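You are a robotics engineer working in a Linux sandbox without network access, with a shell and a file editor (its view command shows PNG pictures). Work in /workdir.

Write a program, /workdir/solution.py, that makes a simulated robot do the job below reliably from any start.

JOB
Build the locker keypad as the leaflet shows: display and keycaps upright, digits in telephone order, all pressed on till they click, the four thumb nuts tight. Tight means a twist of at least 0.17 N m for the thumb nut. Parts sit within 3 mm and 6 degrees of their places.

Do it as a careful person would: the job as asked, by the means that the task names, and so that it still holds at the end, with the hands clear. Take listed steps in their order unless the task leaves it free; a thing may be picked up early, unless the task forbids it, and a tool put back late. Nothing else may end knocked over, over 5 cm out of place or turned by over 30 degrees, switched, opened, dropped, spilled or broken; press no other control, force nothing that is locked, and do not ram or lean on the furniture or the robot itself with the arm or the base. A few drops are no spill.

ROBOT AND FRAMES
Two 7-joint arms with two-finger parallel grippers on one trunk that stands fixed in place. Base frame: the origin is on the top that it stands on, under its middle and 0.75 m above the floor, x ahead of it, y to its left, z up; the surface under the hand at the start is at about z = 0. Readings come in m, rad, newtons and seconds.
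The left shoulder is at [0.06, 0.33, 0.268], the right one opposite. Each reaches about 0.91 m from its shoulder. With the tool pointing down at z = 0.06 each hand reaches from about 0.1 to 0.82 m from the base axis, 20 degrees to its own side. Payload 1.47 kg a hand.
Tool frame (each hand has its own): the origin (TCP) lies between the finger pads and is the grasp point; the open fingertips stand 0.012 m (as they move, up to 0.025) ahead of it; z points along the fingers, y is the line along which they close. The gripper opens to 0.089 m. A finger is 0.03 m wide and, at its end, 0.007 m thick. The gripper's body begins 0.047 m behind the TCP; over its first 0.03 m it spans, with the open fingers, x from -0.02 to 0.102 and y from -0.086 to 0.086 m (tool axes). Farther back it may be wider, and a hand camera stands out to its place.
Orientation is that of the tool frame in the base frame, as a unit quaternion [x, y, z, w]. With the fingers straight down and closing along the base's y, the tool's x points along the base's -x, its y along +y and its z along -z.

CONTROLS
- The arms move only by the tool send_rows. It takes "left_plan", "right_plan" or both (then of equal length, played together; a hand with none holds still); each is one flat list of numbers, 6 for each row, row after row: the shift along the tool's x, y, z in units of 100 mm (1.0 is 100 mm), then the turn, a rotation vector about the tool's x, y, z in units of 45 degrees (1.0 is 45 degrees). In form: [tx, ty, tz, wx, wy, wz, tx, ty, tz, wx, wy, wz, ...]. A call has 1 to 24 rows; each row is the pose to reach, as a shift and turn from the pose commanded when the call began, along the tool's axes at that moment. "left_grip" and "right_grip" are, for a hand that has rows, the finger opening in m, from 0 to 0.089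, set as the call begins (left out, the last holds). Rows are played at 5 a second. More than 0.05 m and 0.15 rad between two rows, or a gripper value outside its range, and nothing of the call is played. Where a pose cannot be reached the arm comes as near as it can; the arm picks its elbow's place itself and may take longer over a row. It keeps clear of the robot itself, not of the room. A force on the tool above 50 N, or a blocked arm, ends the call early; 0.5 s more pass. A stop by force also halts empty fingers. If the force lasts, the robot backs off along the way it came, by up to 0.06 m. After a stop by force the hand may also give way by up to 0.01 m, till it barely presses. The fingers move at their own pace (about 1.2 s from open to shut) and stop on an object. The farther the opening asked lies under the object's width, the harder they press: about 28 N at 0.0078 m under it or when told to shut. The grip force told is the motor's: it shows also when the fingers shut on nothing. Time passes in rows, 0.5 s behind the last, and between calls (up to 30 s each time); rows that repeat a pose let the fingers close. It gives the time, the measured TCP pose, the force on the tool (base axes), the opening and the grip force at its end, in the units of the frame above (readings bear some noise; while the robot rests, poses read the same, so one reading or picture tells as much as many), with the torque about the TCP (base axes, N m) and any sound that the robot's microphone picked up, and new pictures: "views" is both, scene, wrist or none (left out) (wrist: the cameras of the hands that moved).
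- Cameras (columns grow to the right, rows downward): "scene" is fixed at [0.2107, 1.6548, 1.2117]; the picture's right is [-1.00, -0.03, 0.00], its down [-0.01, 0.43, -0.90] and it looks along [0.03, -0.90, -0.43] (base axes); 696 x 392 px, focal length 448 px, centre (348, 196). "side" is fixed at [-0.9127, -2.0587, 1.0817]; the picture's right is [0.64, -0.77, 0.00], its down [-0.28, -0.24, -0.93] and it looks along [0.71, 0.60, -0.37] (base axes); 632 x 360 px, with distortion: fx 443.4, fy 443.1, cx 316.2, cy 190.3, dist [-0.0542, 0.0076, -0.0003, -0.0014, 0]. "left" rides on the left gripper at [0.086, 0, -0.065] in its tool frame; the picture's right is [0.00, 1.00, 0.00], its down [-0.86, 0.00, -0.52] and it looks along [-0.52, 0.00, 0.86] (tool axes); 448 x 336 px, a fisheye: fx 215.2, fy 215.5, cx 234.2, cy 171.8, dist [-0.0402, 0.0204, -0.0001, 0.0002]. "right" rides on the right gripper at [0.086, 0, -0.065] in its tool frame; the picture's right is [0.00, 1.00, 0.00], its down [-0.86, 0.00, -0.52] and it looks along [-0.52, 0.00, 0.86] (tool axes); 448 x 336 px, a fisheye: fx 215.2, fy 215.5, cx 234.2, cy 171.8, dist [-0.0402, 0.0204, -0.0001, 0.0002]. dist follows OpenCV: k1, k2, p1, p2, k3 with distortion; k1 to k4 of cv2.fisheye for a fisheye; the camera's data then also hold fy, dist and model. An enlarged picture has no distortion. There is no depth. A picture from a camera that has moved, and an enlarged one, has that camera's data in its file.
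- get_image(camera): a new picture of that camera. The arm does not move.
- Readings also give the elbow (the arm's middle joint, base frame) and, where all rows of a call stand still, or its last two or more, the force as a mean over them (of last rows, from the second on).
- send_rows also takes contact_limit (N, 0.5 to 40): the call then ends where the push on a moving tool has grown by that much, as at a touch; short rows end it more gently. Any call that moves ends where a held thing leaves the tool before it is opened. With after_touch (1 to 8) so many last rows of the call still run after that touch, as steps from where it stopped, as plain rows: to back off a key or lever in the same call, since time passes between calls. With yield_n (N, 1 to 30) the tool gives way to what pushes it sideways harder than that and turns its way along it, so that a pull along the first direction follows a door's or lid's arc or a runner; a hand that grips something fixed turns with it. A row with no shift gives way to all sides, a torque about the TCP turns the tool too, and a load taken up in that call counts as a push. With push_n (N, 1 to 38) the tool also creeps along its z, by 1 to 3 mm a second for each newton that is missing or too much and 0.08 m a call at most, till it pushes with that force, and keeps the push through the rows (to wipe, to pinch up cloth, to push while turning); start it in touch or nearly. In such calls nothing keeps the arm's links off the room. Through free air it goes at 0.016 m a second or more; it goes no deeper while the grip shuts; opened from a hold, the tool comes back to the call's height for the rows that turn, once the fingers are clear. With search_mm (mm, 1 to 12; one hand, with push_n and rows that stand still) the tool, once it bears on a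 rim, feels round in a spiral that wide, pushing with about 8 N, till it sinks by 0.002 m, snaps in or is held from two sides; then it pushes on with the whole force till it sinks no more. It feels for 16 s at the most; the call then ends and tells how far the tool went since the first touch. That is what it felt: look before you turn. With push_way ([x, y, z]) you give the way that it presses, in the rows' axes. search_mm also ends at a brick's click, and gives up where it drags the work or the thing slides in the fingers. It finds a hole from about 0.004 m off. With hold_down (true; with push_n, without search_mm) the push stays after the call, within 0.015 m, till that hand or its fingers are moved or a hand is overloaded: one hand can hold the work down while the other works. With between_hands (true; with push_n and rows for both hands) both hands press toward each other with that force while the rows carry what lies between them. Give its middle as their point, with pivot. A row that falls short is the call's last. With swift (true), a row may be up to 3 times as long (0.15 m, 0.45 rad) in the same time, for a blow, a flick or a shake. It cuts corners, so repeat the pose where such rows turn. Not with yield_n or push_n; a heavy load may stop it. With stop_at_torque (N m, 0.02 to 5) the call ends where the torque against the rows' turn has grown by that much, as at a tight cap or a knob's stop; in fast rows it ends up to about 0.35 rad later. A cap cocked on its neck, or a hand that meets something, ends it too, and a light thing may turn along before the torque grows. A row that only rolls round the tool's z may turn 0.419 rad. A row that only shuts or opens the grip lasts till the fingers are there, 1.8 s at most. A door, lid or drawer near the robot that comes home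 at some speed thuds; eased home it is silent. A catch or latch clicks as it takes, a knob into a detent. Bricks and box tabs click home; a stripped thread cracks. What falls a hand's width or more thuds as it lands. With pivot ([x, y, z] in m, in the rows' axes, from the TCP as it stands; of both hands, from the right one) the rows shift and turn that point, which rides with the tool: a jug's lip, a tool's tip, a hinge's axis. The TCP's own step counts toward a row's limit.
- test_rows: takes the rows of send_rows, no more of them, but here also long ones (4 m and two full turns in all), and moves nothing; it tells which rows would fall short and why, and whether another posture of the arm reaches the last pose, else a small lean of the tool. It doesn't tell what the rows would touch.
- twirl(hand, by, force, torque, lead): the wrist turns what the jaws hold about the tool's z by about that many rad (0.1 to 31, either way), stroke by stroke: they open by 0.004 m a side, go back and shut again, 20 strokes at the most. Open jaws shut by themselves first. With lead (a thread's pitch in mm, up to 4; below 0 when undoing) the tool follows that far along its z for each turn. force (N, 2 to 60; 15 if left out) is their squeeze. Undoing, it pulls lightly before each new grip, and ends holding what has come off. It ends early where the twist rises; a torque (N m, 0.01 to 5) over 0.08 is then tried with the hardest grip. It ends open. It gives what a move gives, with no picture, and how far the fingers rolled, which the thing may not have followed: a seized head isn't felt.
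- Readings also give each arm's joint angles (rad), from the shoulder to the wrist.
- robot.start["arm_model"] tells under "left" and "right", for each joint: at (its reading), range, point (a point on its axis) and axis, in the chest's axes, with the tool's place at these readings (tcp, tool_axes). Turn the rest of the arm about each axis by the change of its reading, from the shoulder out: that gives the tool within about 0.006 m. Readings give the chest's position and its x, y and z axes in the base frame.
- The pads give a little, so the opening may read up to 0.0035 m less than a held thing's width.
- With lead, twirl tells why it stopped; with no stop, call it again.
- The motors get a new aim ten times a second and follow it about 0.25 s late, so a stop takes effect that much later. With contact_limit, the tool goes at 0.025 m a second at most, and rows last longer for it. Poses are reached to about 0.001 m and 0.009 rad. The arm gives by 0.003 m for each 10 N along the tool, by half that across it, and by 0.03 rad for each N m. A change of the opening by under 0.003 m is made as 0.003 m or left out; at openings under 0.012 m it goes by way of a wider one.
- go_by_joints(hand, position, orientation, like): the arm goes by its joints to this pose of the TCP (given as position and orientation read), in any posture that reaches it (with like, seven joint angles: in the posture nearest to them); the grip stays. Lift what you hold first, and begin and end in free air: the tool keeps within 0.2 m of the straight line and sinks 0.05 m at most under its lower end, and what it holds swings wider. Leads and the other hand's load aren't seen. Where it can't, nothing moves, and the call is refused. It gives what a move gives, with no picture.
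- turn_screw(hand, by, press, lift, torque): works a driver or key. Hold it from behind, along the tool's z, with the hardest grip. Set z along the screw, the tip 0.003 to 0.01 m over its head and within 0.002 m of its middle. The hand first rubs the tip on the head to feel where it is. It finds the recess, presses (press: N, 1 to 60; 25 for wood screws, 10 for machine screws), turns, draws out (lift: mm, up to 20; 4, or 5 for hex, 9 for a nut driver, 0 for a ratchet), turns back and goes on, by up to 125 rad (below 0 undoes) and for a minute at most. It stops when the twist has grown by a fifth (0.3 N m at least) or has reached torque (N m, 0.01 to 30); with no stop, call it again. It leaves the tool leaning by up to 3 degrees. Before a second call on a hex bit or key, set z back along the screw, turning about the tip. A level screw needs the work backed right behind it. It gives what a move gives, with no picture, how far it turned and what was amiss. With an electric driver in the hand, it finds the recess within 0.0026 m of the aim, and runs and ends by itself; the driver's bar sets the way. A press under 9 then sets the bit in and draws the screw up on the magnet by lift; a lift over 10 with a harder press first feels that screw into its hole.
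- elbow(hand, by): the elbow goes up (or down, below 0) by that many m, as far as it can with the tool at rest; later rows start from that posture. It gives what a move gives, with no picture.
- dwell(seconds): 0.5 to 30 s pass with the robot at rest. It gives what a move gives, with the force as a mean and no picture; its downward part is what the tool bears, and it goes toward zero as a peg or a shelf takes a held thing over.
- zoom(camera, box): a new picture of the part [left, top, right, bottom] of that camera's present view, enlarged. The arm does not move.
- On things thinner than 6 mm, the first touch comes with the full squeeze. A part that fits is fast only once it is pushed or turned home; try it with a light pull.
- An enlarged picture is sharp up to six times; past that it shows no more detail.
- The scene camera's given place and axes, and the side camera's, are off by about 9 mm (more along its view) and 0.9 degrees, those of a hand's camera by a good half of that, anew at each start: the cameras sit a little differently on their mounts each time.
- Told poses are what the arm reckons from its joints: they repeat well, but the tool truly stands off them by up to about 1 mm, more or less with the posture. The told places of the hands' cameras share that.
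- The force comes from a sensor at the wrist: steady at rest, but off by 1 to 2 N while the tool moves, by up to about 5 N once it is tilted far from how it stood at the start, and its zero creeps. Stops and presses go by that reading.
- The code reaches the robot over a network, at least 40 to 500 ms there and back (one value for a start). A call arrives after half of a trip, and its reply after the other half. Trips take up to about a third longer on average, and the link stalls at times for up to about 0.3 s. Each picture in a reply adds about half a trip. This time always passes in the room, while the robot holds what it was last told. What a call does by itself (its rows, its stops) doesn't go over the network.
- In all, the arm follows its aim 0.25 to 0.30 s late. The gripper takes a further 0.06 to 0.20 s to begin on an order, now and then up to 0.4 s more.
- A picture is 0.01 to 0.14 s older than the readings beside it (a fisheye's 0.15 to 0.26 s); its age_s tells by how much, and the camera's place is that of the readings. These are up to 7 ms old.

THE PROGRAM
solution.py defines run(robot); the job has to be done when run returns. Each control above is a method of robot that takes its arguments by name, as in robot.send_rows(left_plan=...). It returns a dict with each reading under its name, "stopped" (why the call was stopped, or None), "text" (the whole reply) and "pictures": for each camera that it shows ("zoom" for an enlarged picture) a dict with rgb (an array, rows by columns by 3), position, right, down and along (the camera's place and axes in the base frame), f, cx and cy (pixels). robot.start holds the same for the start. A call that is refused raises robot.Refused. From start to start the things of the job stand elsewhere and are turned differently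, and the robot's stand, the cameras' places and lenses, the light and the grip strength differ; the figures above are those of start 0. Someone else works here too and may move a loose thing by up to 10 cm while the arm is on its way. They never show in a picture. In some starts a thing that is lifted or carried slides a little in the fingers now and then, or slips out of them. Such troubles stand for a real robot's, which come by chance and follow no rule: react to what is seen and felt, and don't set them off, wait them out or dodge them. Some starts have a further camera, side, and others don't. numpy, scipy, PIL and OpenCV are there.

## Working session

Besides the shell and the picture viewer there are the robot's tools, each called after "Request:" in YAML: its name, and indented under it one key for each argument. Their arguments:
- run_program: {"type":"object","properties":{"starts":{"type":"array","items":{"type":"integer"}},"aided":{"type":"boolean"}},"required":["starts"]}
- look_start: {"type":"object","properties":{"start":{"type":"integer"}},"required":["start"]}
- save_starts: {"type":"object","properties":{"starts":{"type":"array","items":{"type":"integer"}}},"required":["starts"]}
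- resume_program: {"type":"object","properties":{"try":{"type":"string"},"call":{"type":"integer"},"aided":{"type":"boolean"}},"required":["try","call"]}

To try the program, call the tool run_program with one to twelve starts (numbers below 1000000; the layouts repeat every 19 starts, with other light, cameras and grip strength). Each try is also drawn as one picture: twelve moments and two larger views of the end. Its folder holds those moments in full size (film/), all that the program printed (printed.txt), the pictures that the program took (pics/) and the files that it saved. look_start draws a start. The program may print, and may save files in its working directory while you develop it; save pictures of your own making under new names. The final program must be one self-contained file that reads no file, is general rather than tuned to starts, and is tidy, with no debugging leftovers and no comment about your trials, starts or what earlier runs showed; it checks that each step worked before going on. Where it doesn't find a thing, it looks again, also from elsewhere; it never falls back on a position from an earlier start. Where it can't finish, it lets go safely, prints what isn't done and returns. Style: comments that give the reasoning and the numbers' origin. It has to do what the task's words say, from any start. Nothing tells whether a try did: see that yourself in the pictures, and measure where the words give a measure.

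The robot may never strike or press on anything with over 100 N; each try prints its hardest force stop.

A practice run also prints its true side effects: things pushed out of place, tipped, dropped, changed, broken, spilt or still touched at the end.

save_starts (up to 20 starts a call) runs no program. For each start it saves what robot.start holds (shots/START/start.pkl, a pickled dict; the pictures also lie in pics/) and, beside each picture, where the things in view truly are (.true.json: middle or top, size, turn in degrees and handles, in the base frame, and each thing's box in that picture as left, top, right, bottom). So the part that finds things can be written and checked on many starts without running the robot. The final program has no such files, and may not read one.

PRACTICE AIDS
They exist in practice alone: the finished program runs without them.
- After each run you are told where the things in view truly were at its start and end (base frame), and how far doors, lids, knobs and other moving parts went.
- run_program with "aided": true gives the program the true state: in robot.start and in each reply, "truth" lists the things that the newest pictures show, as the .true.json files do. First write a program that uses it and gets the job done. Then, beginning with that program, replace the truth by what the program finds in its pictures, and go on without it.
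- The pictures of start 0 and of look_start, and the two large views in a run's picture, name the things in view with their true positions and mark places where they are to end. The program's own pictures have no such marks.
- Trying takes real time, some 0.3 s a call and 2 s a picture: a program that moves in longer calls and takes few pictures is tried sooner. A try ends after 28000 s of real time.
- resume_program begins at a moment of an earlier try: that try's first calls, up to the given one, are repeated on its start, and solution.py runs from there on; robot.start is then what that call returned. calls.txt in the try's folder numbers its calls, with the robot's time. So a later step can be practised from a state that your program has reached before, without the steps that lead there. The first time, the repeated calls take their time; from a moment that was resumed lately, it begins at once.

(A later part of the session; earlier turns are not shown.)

```bash
cd /workdir && ls && wc -l src/* && cat mk.sh && cat exp.py && cat src/x_*.py
```

```text
calL7.pkl
calR7.pkl
exp.py
g1.py
g2.py
g3.py
g4.py
g5.py
lib.py
lib0.py
mk.sh
mont.py
old
pics
runs
shots
solution.py
src
start0
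t1.py
t10.py
t11.py
t2.py
t3.py
t4.py
t5.py
t6.py
t7.py
t8.py
t9.py
tr.py
tr2.py
v
vis.py
  143 src/a_base.py
  178 src/b_parts.py
  185 src/c_vision.py
   68 src/c_wprints.py
  179 src/d_arm.py
  154 src/d_map.py
  252 src/e_bench.py
  227 src/f_handling.py
  183 src/g_job.py
   16 src/x_data.py
   64 src/x_dbg.py
 1649 total
#!/bin/bash
cd /workdir; cat src/[a-w]_*.py src/x_*.py ${1:-exp.py} > solution.py; python3 -c "import ast;ast.parse(open('solution.py').read())"


RESUME = None
def run(robot):
    import sys; sys.stdout = open('log.txt', 'w', buffering=1)
    robot = Spy(robot)
    d = None
    if RESUME and robot.start['t'] > 1:
        d = _pickle.load(open('/workdir/runs/' + RESUME, 'rb'))
        robot.start['arm_model'] = d['model']; robot.start['pictures'] = dict(zip(('left', 'right'), d['lens'])); robot.count = d['count']
    job = _job[0] = Job(robot)
    if d: restore(job, d)
    try: job.build()
    except Exception:
        import traceback; traceback.print_exc(file=sys.stdout)
    log('END', len(job.fitted), _time.process_time())
    print('END', len(job.fitted), job.left.readings['t'], file=sys.__stdout__)


class Spy:
    """dev only: counts the calls"""
    def __init__(self, robot):
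        self.r = robot; self.start = dict(robot.start); self.Refused = robot.Refused; self.count = 0
    def __getattr__(self, k):
        f = getattr(self.r, k)
        def g(**a):
            self.count += 1
            r = f(**a)
            if r.get('heard') and 'snap' not in str(r['heard']): log('HEARD', r['heard'])
            if k == 'test_rows' and 'short' in r['text']: log('   test:', r['text'][:160].replace('\n', ' '))
            if k == 'elbow': log('   elbow')
            return r
        return g


import pickle as _pickle
np.set_printoptions(suppress=True, linewidth=170, precision=2)
def ps(pose):
    lean = np.degrees(swing(Z, pose.R[:, 2]))
    return '(%.2f %.2f %.2f | yaw %.2f lean %.2f %.2f)' % (*(pose.p * 1000), np.degrees(pose.yaw), lean[0], lean[1])
def st(arm, reply, tag=''):
    extra = {k: v for k, v in reply.items() if not k.startswith(('left_', 'right_', 'chest', 'head', 'left j', 'right j', 'stopped in')) and k not in ('t', 'text', 'stopped', 'pictures', 'truth')}
    n = arm.name
    print(tag, 't', reply['t'], n, np.array(reply[n + '_position']) * 1000, 'F', reply.get(n + '_mean force', reply[n + '_wrist_force']), 'M', reply[n + '_moment'], 'open', reply[n + '_opening'], 'gf', reply[n + '_grip_force'], 'STOP ' + reply['stopped'][:90] if reply['stopped'] else '', extra or '')
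_n = [0]
def overlay(view, items, tag='', scale=2):
    im = cv2.resize(view.image.astype(np.uint8)[:, :, ::-1], None, fx=scale, fy=scale, interpolation=cv2.INTER_CUBIC)
    for k, (shape, pose) in enumerate(items):
        pts = visible_edges(shape, pose, view, ())[0]
        for u in view.project(pts):
            cv2.circle(im, tuple(np.round(((u + .5) * scale - .5) * 16).astype(int)), 18, [(0, 0, 255), (255, 0, 255), (0, 255, 255)][k % 3], -1, cv2.LINE_AA, 4)
    cv2.putText(im, tag, (4, im.shape[0] - 6), 0, 0.6, (0, 255, 255), 1)
    return im
def save(view, items, tag=''):
    _n[0] += 1
    cv2.imwrite('o%03d_%s.jpg' % (_n[0], tag), overlay(view, items, tag))
    dump(view, 'v%03d_%s.pkl' % (_n[0], tag))
def dump(view, name):
    a = view.arm
    _pickle.dump(dict(rgb=cv2.imencode('.png', view.image.astype(np.uint8))[1], f=view.f, centre=view.centre, told=(view.told.p, view.told.R), camera=(view.camera.p, view.camera.R), tool=(view.fingers[0].pose.p, view.fingers[0].pose.R), opening=view.fingers[1].low[1] * 2), open(name, 'wb'))
class FakeArm:
    def __init__(self): self.mount = None
def load(name, arm=None):
    d = _pickle.load(open(name, 'rb'))
    if d['rgb'].ndim < 3: d['rgb'] = cv2.imdecode(d['rgb'], 1)
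    told, cam = Pose(*d['told']), Pose(*d['camera'])
    pic = dict(rgb=d['rgb'], f=d['f'], cx=d['centre'][0] + .5, cy=d['centre'][1] + .5, position=told.p, right=told.R[:, 0], down=told.R[:, 1], along=told.R[:, 2])
    arm = arm or FakeArm()
    if arm.mount is None: arm.mount = told.inverse() @ cam
    arm.pose, arm.opening = Pose(*d['tool']), d['opening']
    v = View(pic, arm); v.rgb = d['rgb']; v.tool = arm.pose; v.name = name.split('/')[-1]
    return v
import time as _time
_job = [None]; _t0 = _time.time()
def log(*a):
    j = _job[0]
    print('[%d %.0f %.0f]' % (j.left.robot.count, j.left.readings['t'], _time.time() - _t0) if j else '', *a)
def hs(h):
    return '(%.1f %.1f %.1f | p %.1f r %.1f)' % (*(h.p * 1000), np.degrees(np.arctan2(h.R[0, 2], -h.R[2, 2])), np.degrees(np.arcsin(h.R[1, 2])))
def note(views, shape, pose, tag):
    for v in views:
        _n[0] += 1
        cv2.imwrite('o%03d_%s.jpg' % (_n[0], tag), overlay(v, [(shape, pose)], '%d %s' % (_n[0], tag), 1), [cv2.IMWRITE_JPEG_QUALITY, 88])
        dump(v, 'v%03d_%s_%s.pkl' % (_n[0], v.arm.name, tag))
        _pickle.dump((shape.name, pose.p, pose.R), open('p%03d.pkl' % _n[0], 'wb'))
_SH = lambda: {s.name: s for s in (HOUSING, BOARD, PLATE, DISPLAY, CAP, NUT)}
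def checkpoint(job):
    def P(p): return dict(shape=p.shape.name, p=p.pose.p, R=p.pose.R, rough=p.rough, label=p.label)
    _pickle.dump(dict(mat=(job.mat.p, job.mat.R), mounts=[(a.mount.p, a.mount.R) for a in job.arms], loose=[P(p) for p in job.loose], fitted=[P(p) for p in job.fitted],
                      model=job.left.robot.start['arm_model'], lens=[a.lens for a in job.arms], count=job.left.robot.count), open('ck%d.pkl' % job.left.robot.count, 'wb'))
    log('CHECKPOINT', job.left.robot.count, len(job.fitted))
def restore(job, d):
    def Q(e):
        p = Part(_SH()[e['shape']], Pose(e['p'], e['R']), e['rough']); p.label = e['label']; return p
    job.mat = Pose(*d['mat']); job.loose = [Q(e) for e in d['loose']]; job.fitted = [Q(e) for e in d['fitted']]
    for a, m in zip(job.arms, d['mounts']): a.mount = Pose(*m)
    job.stale, job.calibrated = False, True
```

```bash
cd /workdir && cat src/a_base.py src/b_parts.py
```

```text
import collections
import functools
import itertools

import cv2
import numpy as np
from scipy import ndimage
from scipy.optimize import least_squares
from scipy.spatial.transform import Rotation

MM = 1e-3
DEG = np.pi / 180
X, Y, Z = np.eye(3)


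class Trouble(Exception):
    """A step has failed in a way that calls for a new look and a new attempt."""


# ---------------------------------------------------------------- geometry

def unit(v):
    return v / np.maximum(np.linalg.norm(v, axis=-1, keepdims=True), 1e-12)


def turn(rotvec):
    return Rotation.from_rotvec(np.asarray(rotvec, float)).as_matrix()


def rotvec(matrix):
    return Rotation.from_matrix(matrix).as_rotvec()


def wrap(angle):
    return (angle + np.pi) % (2 * np.pi) - np.pi


def swing(a, b):
    """The shortest turn that takes the unit vector a to b, as a rotation vector."""
    axis = np.cross(a, b)
    return unit(axis) * np.arctan2(np.linalg.norm(axis), a @ b)


class Pose:
    """A place p and an orientation R; a @ b chains two poses."""

    def __init__(self, p=(0, 0, 0), R=np.eye(3)):
        self.p, self.R = np.array(p, float), np.array(R, float)

    def __matmul__(self, other):
        return Pose(self.apply(other.p), self.R @ other.R)

    def apply(self, points):
        return np.asarray(points, float) @ self.R.T + self.p

    def inverse(self):
        return Pose(-self.R.T @ self.p, self.R.T)

    def shifted(self, by):
        return Pose(self.p + by, self.R)

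    @property
    def yaw(self):
        return np.arctan2(self.R[1, 0] - self.R[0, 1], self.R[0, 0] + self.R[1, 1])

    @property
    def tilt(self):
        return np.arccos(np.clip(self.R[2, 2], -1, 1))


def flat(x, y, z, yaw=0.0):
    return Pose((x, y, z), turn(yaw * Z))


def gap(a, b):
    """Distance and angle between two poses."""
    return np.linalg.norm(a.p - b.p), np.linalg.norm(rotvec(a.R.T @ b.R))


FINGERS_DOWN = np.diag([-1.0, 1.0, -1.0])


def down(yaw, lean=0.0):
    """Tool orientation with the fingers down. At yaw 0 the camera is on the -x side;
    a positive lean turns about the closing line and lowers the camera."""
    return turn(yaw * Z) @ turn(-lean * Y) @ FINGERS_DOWN


def lean_and_yaw(R):
    """Splits a tool orientation into a turn off the vertical and a yaw as in down()."""
    lean = swing(-Z, R[:, 2])
    return lean, Pose(R=turn(-lean) @ R @ FINGERS_DOWN).yaw


class Box:
    """A solid block, given by two opposite corners in the frame of a pose."""

    def __init__(self, low, high, pose=Pose()):
        self.low, self.high, self.pose = np.minimum(low, high), np.maximum(low, high), pose

    def moved(self, pose):
        return Box(self.low, self.high, pose @ self.pose)

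    def corners(self):
        return self.pose.apply(list(itertools.product(*zip(self.low, self.high))))

    def bounds(self):
        return self.corners.min(0), self.corners.max(0)

    def distance(self, points):
        """How far the points are from the block; negative inside."""
        q = (points - self.pose.p) @ self.pose.R
        d = np.maximum(self.low - q, q - self.high)
        return np.linalg.norm(np.maximum(d, 0), axis=-1) + np.minimum(d.max(-1), 0)

    def hides(self, points, eye, shrink):
        """Which points the block covers as seen from the eye (slab test)."""
        q = (points - self.pose.p) @ self.pose.R
        d = (eye - points) @ self.pose.R
        d = np.where(abs(d) < 1e-9, 1e-9, d)
        a, b = (self.low + shrink - q) / d, (self.high - shrink - q) / d
        enter, leave = np.minimum(a, b).max(-1), np.maximum(a, b).min(-1)
        return (leave > np.maximum(enter, 0)) & (enter < 1)

    def skin(self, step):
        """Points on the block's surface, no more than step apart."""
        axes = [np.linspace(a, b, int(np.ceil((b - a) / step)) + 1) for a, b in zip(self.low, self.high)]
        q = np.stack(np.meshgrid(*axes), -1).reshape(-1, 3)
        return self.pose.apply(q[(np.isclose(q, self.low) | np.isclose(q, self.high)).any(1)])


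def block(x, y, z):
    """A Box from three ranges in mm."""
    low, high = np.array([x, y, z], float).T * MM
    return Box(low, high)


def disc(radius, z):
    """Four blocks that together are nearly round (mm)."""
    return [block(radius * np.array([-0.92, 0.92]), radius * np.array([-0.39, 0.39]), z).moved(flat(0, 0, 0, k * np.pi / 4))
            for k in range(4)]


# ---------------------------------------------------------------- the parts
# Sizes are in mm, as measured on the parts with the hand cameras. Each part's x points to
# the top of the keypad, its y to the left and its z out of its face.

def line(a, b, count, margin=0.15):
    """Points along an edge, each with the edge's direction."""
    a, b = np.array(a, float) * MM, np.array(b, float) * MM
    along = np.linspace(margin, 1 - margin, count)[:, None]
    return np.c_[a + along * (b - a), np.tile(unit(b - a), (count, 1))]


def outline(corners, z, step, margin=0.15):
    ends = zip(corners, corners[1:] + corners[:1])
    return np.vstack([line((*a, z), (*b, z), max(2, round(np.hypot(*np.subtract(a, b)) / step)), margin)
                      for a, b in ends])


def rectangle(x, y, z, half_x, half_y, step, margin=0.15):
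    return outline([(x + half_x, y - half_y), (x + half_x, y + half_y),
                    (x - half_x, y + half_y), (x - half_x, y - half_y)], z, step, margin)


def circle(x, y, z, radius, count):
    a = np.arange(count) * 2 * np.pi / count
    return np.c_[np.c_[x + radius * np.cos(a), y + radius * np.sin(a), np.full(count, z)] * MM,
                 -np.sin(a), np.cos(a), np.zeros(count)]


class Shape:
    """What the camera should see of a part: sharp edges, thin bright lines, and the blocks
    that hide them and that the hand has to keep clear of."""

    def __init__(self, name, edges, solids, lines=()):
        self.name, self.solids = name, solids
        self.points = np.vstack([*edges, *lines])
        self.thin = np.arange(len(self.points)) >= sum(map(len, edges))

    def placed(self, pose):
        return [solid.moved(pose) for solid in self.solids]

    def depth(self, R):
        """How far the part reaches down below its origin when turned like this."""
        return -min((solid.corners @ R[2]).min() for solid in self.solids)

    def seen_from(self, eye):
        """Edge points and directions in the part's frame, and which are thin lines."""
        shown = ~hidden(self.points[:, :3], eye, self.solids)
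        return self.points[shown], self.thin[shown]

    def edges_from(self, eyes):
        """Edge points, their directions and their weights for each of many eyes."""
        edges = self.seen_from(eyes[0])[0].astype(np.float32)
        return edges[:, :3], edges[:, 3:], 1.0


class SmallShape(Shape):
    """A convex part, whose edges each lie between two faces. An edge is an outline where one
    face is turned to the eye and the other away; between two seen faces it is only a crease.
    Each row of edges: point, direction, the faces' normals, rounding, weight as a crease."""

    def __init__(self, name, edges, solids):
        self.name, self.solids, self.table = name, solids, np.vstack(edges)
        self.points, self.first, self.second, self.rounding, self.crease = np.split(self.table, [6, 9, 12, 13], 1)

    def facing(self, eyes):
        a, b = (eyes @ normal.T - (self.points[:, :3] * normal).sum(1) for normal in (self.first, self.second))
        return a, b, (a * b < 0) + (np.minimum(a, b) > 0) * self.crease[:, 0]

    def seen_from(self, eye):
        a, b, weights = self.facing(eye)
        # On a rounded edge the outline runs where the line of sight grazes it.
        normal = unit(np.where((a * b < 0)[:, None], abs(b)[:, None] * self.first + abs(a)[:, None] * self.second,
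                               self.first + self.second))
        edges = np.c_[self.points[:, :3] + self.rounding * (normal - self.first - self.second), self.points[:, 3:]]
        return edges[weights > 0.5], np.zeros((weights > 0.5).sum(), bool)

    def edges_from(self, eyes):
        points = self.points[:, :3] - 0.35 * self.rounding * (self.first + self.second)
        weights = self.facing(eyes)[2]
        used = np.argsort(-weights)[:, :(weights > 0).sum(1).max()]
        return np.float32(points)[used], np.float32(self.points)[used, 3:], np.float32(np.take_along_axis(weights, used, 1))


def between(edges, first, second, rounding=0.0, crease=1.0):
    return np.hstack([edges, *(np.broadcast_to(v, (len(edges), 3)) for v in (first, second)),
                      np.tile([rounding * MM, crease], (len(edges), 1))])


def rounded_box(half, rounding, step, crease):
    edges = []
    for k, a, b in itertools.product(range(3), (1, -1), (1, -1)):
        along, first, second = np.roll(np.eye(3), -k, 0) * [[1], [a], [b]]
        middle = (first + second) * half
        edges.append(between(line(middle - along * half, middle + along * half, round(2 * half[k] / step)),
                             first, second, rounding, crease))
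    return edges


def rim(z, radius, count, face, slope=0.0):
    """A round edge between a flat face and a wall that leans toward it by a slope."""
    edges = circle(0, 0, z, radius, count)
    return between(edges, face, unit(unit(edges[:, :3] * [1, 1, 0]) + slope * face))


def hidden(points, eye, solids, shrink=0.4 * MM):
    covered = np.zeros(points.shape[:-1], bool)
    for solid in solids:
        covered |= solid.hides(points, eye, shrink)
    return covered


KEY_ORDER = "123456789C0K"  # K is the green OK key
KEY_PLACES = [(40 - 44 * row, 44 - 44 * column) for row in range(4) for column in range(3)]
STUD_PLACES = [(137, 66), (137, -66), (-137, 66), (-137, -66)]

# The housing's origin is the middle of its underside.
HOUSING = Shape(
    "housing",
    [rectangle(0, 0, 26, 149.7, 84.7, 8, 0.03), rectangle(0, 0, 26, 124, 72, 8, 0.03),
     outline([(22.5, -7.1), (22.5, 7.1), (45, 7.1), (45, 20.3), (67.8, 0), (45, -20.3), (45, -7.1)], 6.3, 2.5),
     *[rectangle(x, 0, 11.7, 4.8, 59.6, 12) for x in (-90, 0, 90)]],
    [block((-150, 150), (72 * s, 85 * s), (0, 26)) for s in (1, -1)]
    + [block((124 * s, 150 * s), (-85, 85), (0, 26)) for s in (1, -1)]
    + [block((-150, 150), (-85, 85), (0, 6)), block((150, 166), (-9, 9), (4, 22))]
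    + [block((x - 3, x + 3), (y - 3, y + 3), (26, 41)) for x, y in STUD_PLACES])

# The board's origin is the middle of its upper face.
BOARD = Shape(
    "circuit board",
    [rectangle(0, 0, 0, 120, 68, 7, 0.03), rectangle(102, 0, 7, 3.9, 20, 5),
     *[rectangle(x, y, 23.7, 2.9, 2.9, 3, 0.33) for x, y in KEY_PLACES],
     *[rectangle(x, y, 10, 7.75, 7.75, 7, 0.3) for x, y in KEY_PLACES]],
    [block((-120, 120), (-68, 68), (-2, 0)), block((98, 106), (-20, 20), (0, 7))]
    + [block((x - 8, x + 8), (y - 8, y + 8), (0, 10)) for x, y in KEY_PLACES]
    + [block((x - 3, x + 3), (y - 3, y + 3), (10, 24)) for x, y in KEY_PLACES],
    [rectangle(94.1, 0, 0, 21.1, 45.9, 8), *[rectangle(x, y, 0, 10.4, 10.4, 7, 0.25) for x, y in KEY_PLACES]])

# The plate's origin is the middle of its upper face; a flange stands on each long side.
PLATE = Shape(
    "front plate",
    [rectangle(0, 0, 0, 149.8, 84.7, 8, 0.03), rectangle(94, 0, 0, 22.7, 47.6, 6),
     *[rectangle(x, y, 0, 9.1, 9.1, 6, 0.25) for x, y in KEY_PLACES],
     *[circle(x, y, 0, 3.3, 8) for x, y in STUD_PLACES]],
    [block((-150, 150), (-85, 85), (-2.5, 0))] + [block((-85, 85), (82.5 * s, 85 * s), (0, 27.5)) for s in (1, -1)])

# The origins of cap and display are their middles. A cap has a square socket underneath.
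CAP = SmallShape("keycap", rounded_box(np.array([14, 14, 8.5]), 1.5, 3.5, 0.4), [block((-14, 14), (-14, 14), (-8.5, 8.5))])
UNDERLINED_CAP = SmallShape("keycap", [CAP.table, between(rectangle(-9.7, 0, 8.5, 0.85, 7.1, 2, 0.3), Z, Z)], CAP.solids)
DISPLAY = SmallShape(
    "display", [*rounded_box(np.array([20, 45, 9]), 1.0, 7, 0.1), between(rectangle(0, 0, 9, 15.5, 39.5, 5, 0.1), Z, Z)],
    [block((-20, 20), (-45, 45), (-9, 9))])

# A nut's origin is the middle of its knurled disc, which stands on a boss.
NUT = SmallShape(
    "thumb nut",
    [rim(5, 12.1, 24, Z), rim(-5, 12.1, 24, -Z), rim(-10, 6.5, 12, -Z, 1.2),
     between(circle(0, 0, 5, 2.5, 10), Z, Z), between(circle(0, 0, -10, 2.5, 10), -Z, -Z),
     *[between(line(turn(a * Z) @ (12.3, 0, -5), turn(a * Z) @ (12.3, 0, 5), 3, 0.25),
               turn((a - 0.2) * Z) @ X, turn((a + 0.2) * Z) @ X, crease=0) for a in np.arange(16) * np.pi / 8]],
    disc(12.4, (-5, 5)) + [block((-5, 5), (-5, 5), (-10, 0))])

# The mat's origin is the middle of its near upper edge.
MAT = Shape(
    "mat",
    [line((0, -450, z), (0, 450, z), 60, 0.02) for z in (0, -12)]
    + [line((0, y, z), (400, y, z), 25, 0.03) for y in (-450, 450) for z in (0, -12)],
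    [block((0, 535), (-450, 450), (-12, 0))])

# What is fixed, in the mat's frame: the table, the battens under the plate, the leaflet (leaning
# back by 31 degrees), the parcel locker, the window sill and the wall.
FLOORS = [*MAT.solids, block((-250, 545), (-605, 605), (-50, -12))]
ROOM = [block((43, 56), (157, 311), (0, 8)), block((281, 294), (157, 311), (0, 8)),
        block((0, 150), (-213, 213), (0, 330)).moved(Pose((0.329, 0, 0), turn(31.2 * DEG * Y))),
        block((85, 600), (-1500, -635), (-700, 1000)), block((450, 600), (-400, 800), (330, 450)),
        block((545, 700), (-1500, 1500), (-700, 1500))]
MAT_TOP = 0.012
```

```bash
cd /workdir && cat src/c_vision.py src/c_wprints.py
```

```text
# ---------------------------------------------------------------- pictures

# How far a pose may be off its guess (m and rad, along and about x, y, z).
ON_A_SURFACE = np.array([5 * MM, 5 * MM, 0.5 * MM, 0.002, 0.002, 0.05])
ANYHOW = np.array([5 * MM, 5 * MM, 5 * MM, 0.1, 0.1, 0.1])


class View:
    """An enlarged (distortion-free) picture from a hand's camera."""

    def __init__(self, picture, arm):
        self.image = picture["rgb"].astype(np.float32)
        self.f = picture["f"]
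        self.centre = np.array([picture["cx"], picture["cy"]]) - 0.5  # told from the pixels' corner
        axes = np.c_[picture["right"], picture["down"], picture["along"]]
        self.told = Pose(picture["position"], Rotation.from_matrix(axes).as_matrix())
        self.arm = arm
        self.fingers = [solid.moved(arm.pose) for solid in gripper(arm.opening, camera=False)]

    @property
    def camera(self):
        return self.told @ self.arm.mount

    def project(self, points):
        camera = self.camera
        q = (points - camera.p) @ camera.R
        return self.centre + self.f * q[..., :2] / np.maximum(q[..., 2:], 1e-3)

    def inside(self, pixels, margin=3):
        return (pixels.min(-1) > margin) & (pixels.max(-1) < len(self.image) - 1 - margin)

    def sample(self, pixels, image=None):
        pixels = pixels.astype(np.float32)
        return cv2.remap(self.image if image is None else image, pixels[..., 0], pixels[..., 1],
                         cv2.INTER_CUBIC, borderMode=cv2.BORDER_REPLICATE)

    def tints(self):
        """Per pixel its warmth (red over blue), greenness and brightness, all as logarithms,
        so that exposure and colour cast only add a constant."""
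        r, g, b = cv2.split(np.log(cv2.GaussianBlur(self.image, (0, 0), 1.0) + 6))
        return cv2.merge([r - b, g - (r + b) / 2, (r + g + b) / 3])

    def nearest_edges(self):
        """For eight directions of an edge, every pixel's way (columns, rows) to the nearest such edge.
        The brightness has to change by some 5 % a pixel; shadows and grain stay below that."""
        tints = cv2.GaussianBlur(self.tints, (0, 0), 0.8) * np.float32([1.5, 1.5, 1])
        dx, dy = (cv2.Sobel(tints, cv2.CV_32F, *order) / 8 for order in ((1, 0), (0, 1)))
        xx, yy, xy = (dx * dx).sum(2), (dy * dy).sum(2), (dx * dy).sum(2)
        normal = 0.5 * np.arctan2(2 * xy, xx - yy)
        strength = 1000 * np.sqrt(xx + yy)
        edges = cv2.Canny(*[(strength * f(normal)).astype(np.int16) for f in (np.cos, np.sin)], 30, 55, L2gradient=True)
        pixels, ways = np.indices(edges.shape, np.int16)[::-1].transpose(1, 2, 0), []
        for k in range(8):
            layer = (edges > 0) & (abs(np.cos(normal - k * np.pi / 8)) < np.sin(19 * DEG))
            layer[0, 0] = True
            labels = cv2.distanceTransformWithLabels(np.uint8(~layer), cv2.DIST_L2, 5, labelType=cv2.DIST_LABEL_PIXEL)[1]
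            ways.append((pixels[layer][labels - 1] - pixels).clip(-127, 127).astype(np.int8))
        return np.array(ways)


def search(shape, guesses, views, slacks, freedom, axes=np.eye(3)):
    """Draws many guesses at once onto the nearest like edges in the views, within each of the
    shrinking slacks (m) in turn, and drops the worst on the way. freedom (m, rad, along and about
    the axes) limits the steps. Gives the best pose and the share of its edges that were met."""
    places, turns = np.array([g.p for g in guesses]), np.array([g.R for g in guesses])
    stiffness = np.kron(np.eye(2), axes.T) / np.array(freedom)[:, None]
    for slack in np.repeat(slacks, 2):
        matrix, pull, met, expected = stiffness.T @ stiffness, 0, 0, 4
        for view in views:
            camera = view.camera
            points, directions, weights = shape.edges_from(np.einsum("nji,nj->ni", turns, camera.p - places))
            onto = np.float32(turns.transpose(0, 2, 1) @ camera.R)
            arms, d = points @ onto, directions @ onto
            q = arms + np.float32((places - camera.p) @ camera.R)[:, None]
            depth = np.maximum(q[..., 2:], 0.01)
            at = q[..., :2] / depth
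            along = unit(d[..., :2] - at * d[..., 2:])
            layer = np.round(np.arctan2(along[..., 1], along[..., 0]) * 8 / np.pi).astype(int) % 8
            pixels = np.round(view.f * at + view.centre).astype(int)
            weights = weights * view.inside(pixels)
            pixels = pixels.clip(0, len(view.image) - 1)
            way = view.nearest_edges[layer, pixels[..., 1], pixels[..., 0]] * depth / view.f
            normal = along[..., ::-1] * np.float32([-1, 1])
            slope = np.dstack([normal, -(normal * at).sum(2)])
            rows = np.dstack([slope, np.cross(arms, slope)]) @ np.float32(np.kron(np.eye(2), camera.R.T))
            hit = weights / (1 + (way ** 2).sum(2) / (slack + depth[..., 0] / view.f) ** 2) ** 2
            weighted = (rows * hit[..., None]).transpose(0, 2, 1) / slack ** 2
            matrix, pull = matrix + weighted @ rows, pull + weighted @ (way * normal).sum(2, keepdims=True)
            met, expected = met + hit.sum(1), expected + weights.sum(1)
        step = np.linalg.solve(matrix, pull)[..., 0]
        best = np.argsort(-met / expected)[:max(8, int(0.6 * len(places)))]
        places, turns = (places + step[:, :3])[best], (turn(step[:, 3:]) @ turns)[best]
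    return Pose(places[0], turns[0]), (met / expected).max()


def find_edges(view, points, directions, thin, reach):
    """Looks across each expected edge for the real one, up to reach pixels away.
    Gives the found pixels, the edges' normals and their contrast (0 where none was found)."""
    at = view.project(points)
    along = unit(view.project(points + 0.1 * MM * directions) - at)
    normal = np.c_[-along[:, 1], along[:, 0]]
    steps = np.arange(-reach - 2, reach + 2.01, 0.25)
    across = at[:, None] + steps[:, None] * normal[:, None]
    profile = sum(view.sample(across + side * along[:, None]) for side in (-1.2, 0, 1.2)) / 3
    # Grey levels per pixel: the colour's slope for an edge, the brightness's bend for a line.
    response = 4 * np.linalg.norm(ndimage.gaussian_filter1d(profile, 3, axis=1, order=1), axis=2)
    response[thin] = -32 * ndimage.gaussian_filter1d(profile[thin].mean(2), 3, axis=1, order=2)
    before, here, after = response[:, :-2], response[:, 1:-1], response[:, 2:]
    peaks = (here >= before) & (here > after) & (abs(steps[1:-1]) <= reach) & (here > 2)
    merit = peaks * np.sqrt(abs(here)) * np.exp(-(steps[1:-1] / reach) ** 2)
    best = np.arange(len(at)), merit.argmax(1)
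    a, b, c = before[best], here[best], after[best]
    offset = steps[1:-1][best[1]] + np.clip(0.125 * (a - c) / np.minimum(a - 2 * b + c, -1e-6), -0.25, 0.25)
    return at + offset[:, None] * normal, normal, np.where(merit[best] > 0, b, 0)


def visible_edges(shape, pose, view, blockers):
    """The shape's edge points that this view shows, in the base frame."""
    edges, thin = shape.seen_from(pose.inverse().apply(view.camera.p))
    points, directions = pose.apply(edges[:, :3]), edges[:, 3:] @ pose.R.T
    shown = view.inside(view.project(points)) & ~hidden(points, view.camera.p, [*blockers, *view.fingers])
    return points[shown], directions[shown], thin[shown]


def fit(shape, pose, views, reaches, freedom, axes=np.eye(3), blockers=(), prior=None, calibrate=None):
    """Moves a pose till the shape's edges lie on those in the views (Gauss-Newton, with
    the edges sought anew within each of the shrinking reaches, in pixels).

    freedom tells how far (m, rad, along and about the axes) the pose may be off the prior.
    With an arm to calibrate, its camera's mount is corrected too.
    Gives the pose and the share of the visible edge points that were found on their place.
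    """
    prior = prior or pose
    stiffness = np.kron(np.eye(4), axes.T) / np.array([*freedom, *[8 * MM] * 3, *[0.6 * DEG] * 3])[:, None]
    unknowns = 12 if calibrate else 6
    share = 0.0
    for reach in reaches:
        matches, expected = [], 0
        for view in views:
            points, directions, thin = visible_edges(shape, pose, view, blockers)
            expected += len(points)
            if len(points):
                pixels, normals, contrast = find_edges(view, points, directions, thin, reach)
                ok = contrast > 0
                matches.append((view, pose.inverse().apply(points[ok]), pixels[ok], normals[ok], contrast[ok]))
        if sum(len(match[1]) for match in matches) < 8:
            return pose, 0.0
        for _ in range(4):
            mount = views[0].arm.mount
            rows = [stiffness]
            errors = [stiffness @ np.r_[pose.p - prior.p, rotvec(pose.R @ prior.R.T), mount.p, rotvec(mount.R)]]
            on_place = 0
            for view, local, pixels, normals, contrast in matches:
                points, camera = pose.apply(local), view.camera
                q = (points - camera.p) @ camera.R
                error = ((view.project(points) - pixels) * normals).sum(1)
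                own = np.c_[normals, -(normals * q[:, :2]).sum(1) / q[:, 2]] * view.f / q[:, 2:]
                slope = own @ camera.R.T
                # Cauchy weights; faint edges count less, and neighbours share their errors.
                weight = 0.5 * np.sqrt(np.minimum(contrast / 10, 1) / (1 + (error / (0.3 * reach)) ** 2))
                rows.append(np.c_[slope, np.cross(points - pose.p, slope), -own, -np.cross(q, own)] * weight[:, None])
                errors.append(error * weight)
                on_place += (abs(error) < 0.6 + 0.25 * MM * view.f / q[:, 2]).sum()
            step = np.linalg.lstsq(np.vstack(rows)[:, :unknowns], -np.concatenate(errors), rcond=None)[0]
            pose = Pose(pose.p + step[:3], turn(step[3:6]) @ pose.R)
            if calibrate:
                calibrate.mount = mount @ Pose(step[6:9], turn(step[9:]))
        share = on_place / max(expected, 20)
    return pose, share


def scattered(pose, spread, count, axes=np.eye(3)):
    """The pose and guesses round it, spread (m, rad) along and about the axes."""
    steps = np.random.default_rng(0).normal(size=(count, 2, 3)) * np.reshape(spread, (2, 3)) @ axes.T
    return [pose] + [Pose(pose.p + shift, turn(twist) @ pose.R) for shift, twist in steps[1:]]


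def locate(shape, pose, views, freedom, axes=np.eye(3), blockers=()):
    """Finds a shape that is expected about a pose; gives its pose and the share of its edges found."""
    near = search(shape, scattered(pose, 0.6 * freedom, 24, axes), views, (2.5 * MM, 1.2 * MM, 0.6 * MM), freedom, axes)[0]
    return fit(shape, near, views, (4, 2.5, 1.5), freedom, axes, blockers, pose)


# ---------------------------------------------------------------- reading the prints
# The middle lines of the printed strokes, in mm to the right and up from the face's middle.

def arc(x, y, half_width, half_height, start=0, end=360):
    return [(x + half_width * np.cos(a), y + half_height * np.sin(a)) for a in np.linspace(start, end, 16) * DEG]


SIX = [arc(0.1, -1.3, 4.1, 4.4), [(-4, -1.3), *arc(0.3, 2.2, 4.5, 6.8, 180, 45)]]
STROKES = {
    "1": [[(-4, 6.4), (0.4, 9), (0.4, -5.6)], [(-4, -5.6), (4.8, -5.6)]],
    "2": [[*arc(0, 5.5, 4, 3.6, 165, -40), (-3, -2.8), (-4.4, -5.6), (4.4, -5.6)]],
    "3": [arc(0, 5.5, 3.9, 3.6, 160, -100), arc(-0.1, -1.9, 4.3, 3.8, 100, -165)],
    "4": [[(2.7, -5.6), (2.7, 9), (2, 9), (-5.2, -1.8), (5.2, -1.8)]],
    "5": [[(3.6, 9), (-3.4, 9), (-3.9, 2), *arc(-0.1, -1.3, 4.4, 4.4, 130, -155)]],
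    "6": SIX,
    "7": [[(-4.4, 9), (4.2, 9), (0.1, 2), (-1.7, -5.6)]],
    "8": [arc(0, 5.6, 3.9, 3.5), arc(0, -1.9, 4.3, 3.8)],
    "9": [[(-x, 3.3 - y) for x, y in stroke] for stroke in SIX],
    "0": [arc(0, 1.7, 4.2, 7.4)],
    "C": [arc(0.4, 1.7, 6.4, 7.4, 32, 328)],
    "K": [arc(-4.7, 1.7, 3.3, 3.8), [(2.3, 5.5), (2.3, -2.1)], [(7.5, 5.5), (3.5, 1.7), (7.8, -2.1)]]}
PIXEL = 0.5  # mm of a face to a pixel of its picture


def drawn(half_size, strokes, pen):
    """A small picture of strokes, light on dark, made with an oval pen of this width and height."""
    fine = np.zeros((20 * half_size[1], 20 * half_size[0]), np.uint8)
    cv2.polylines(fine, [np.int32(10 * (np.array(points) * [1, -1] + half_size)) for points in strokes], False, 255)
    fine = cv2.dilate(fine, cv2.getStructuringElement(cv2.MORPH_ELLIPSE, [round(10 * size) for size in pen]))
    return np.float32(cv2.resize(fine, None, fx=0.1 / PIXEL, fy=0.1 / PIXEL, interpolation=cv2.INTER_AREA))


def key_print(key):
    """Every key is underlined. The digits are dark on white, C and OK white on colour."""
    picture = drawn((10, 12), STROKES[key], (1.9, 1.6) if key == "K" else (3.2, 2.5))
    return (picture + drawn((10, 12), [[(-6.3, -9.7), (6.3, -9.7)]], (1.7, 1.7))) * (1 if key in "CK" else -1)


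# The display shows a line of text, which blurs to a grey band, above six dashes.
PRINTS = {CAP: {key: key_print(key) for key in KEY_ORDER},
          DISPLAY: {"display": -0.4 * drawn((36, 12), [[(-28, 6), (28, 6)]], (6, 10))
                    - drawn((36, 12), [[(x - 3.3, -9.8), (x + 3.3, -9.8)] for x in np.arange(-27.3, 28, 10.9)], (1.4, 1.4))}}


def likeness(shape, pose, view):
    """How well each print correlates with the part's face in this view, give or take 1.5 mm."""
    rows, columns = np.add(next(iter(PRINTS[shape].values())).shape, 6)
    x, y = np.meshgrid(*[(n / 2 - 0.5 - np.arange(n)) * PIXEL * MM for n in (rows, columns)], indexing="ij")
    pixels = view.project(pose.apply(np.dstack([x, y, np.full_like(x, shape.solids[0].high[2])])))
    face = view.sample(pixels, view.tints)[..., 2]
    return np.array([cv2.matchTemplate(face, picture, cv2.TM_CCOEFF_NORMED).max() for picture in PRINTS[shape].values()])


def read_print(shape, pose, views):
    """Tries every way round that a cap's or the display's box can be. Gives the pose that has the
    print upright, the print's name and its correlation, which is low if no print is seen."""
    best = pose, None, 0.0
    for yaw, over in itertools.product(range(0, 360, 90 if shape is CAP else 180), (0, np.pi)):
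        turned = pose @ Pose(R=turn(yaw * DEG * Z) @ turn(over * X))
        # A face counts the less the more it is seen edge on, and not at all within 15 degrees of that.
        weights = [max(unit(view.camera.p - pose.p) @ turned.R[:, 2] - 0.25, 0) for view in views]
        if any(weights):
            merit = np.average([likeness(shape, turned, view) for view in views], 0, weights)
            if merit.max() > best[2]:
                best = turned, list(PRINTS[shape])[merit.argmax()], merit.max()
    return best
```

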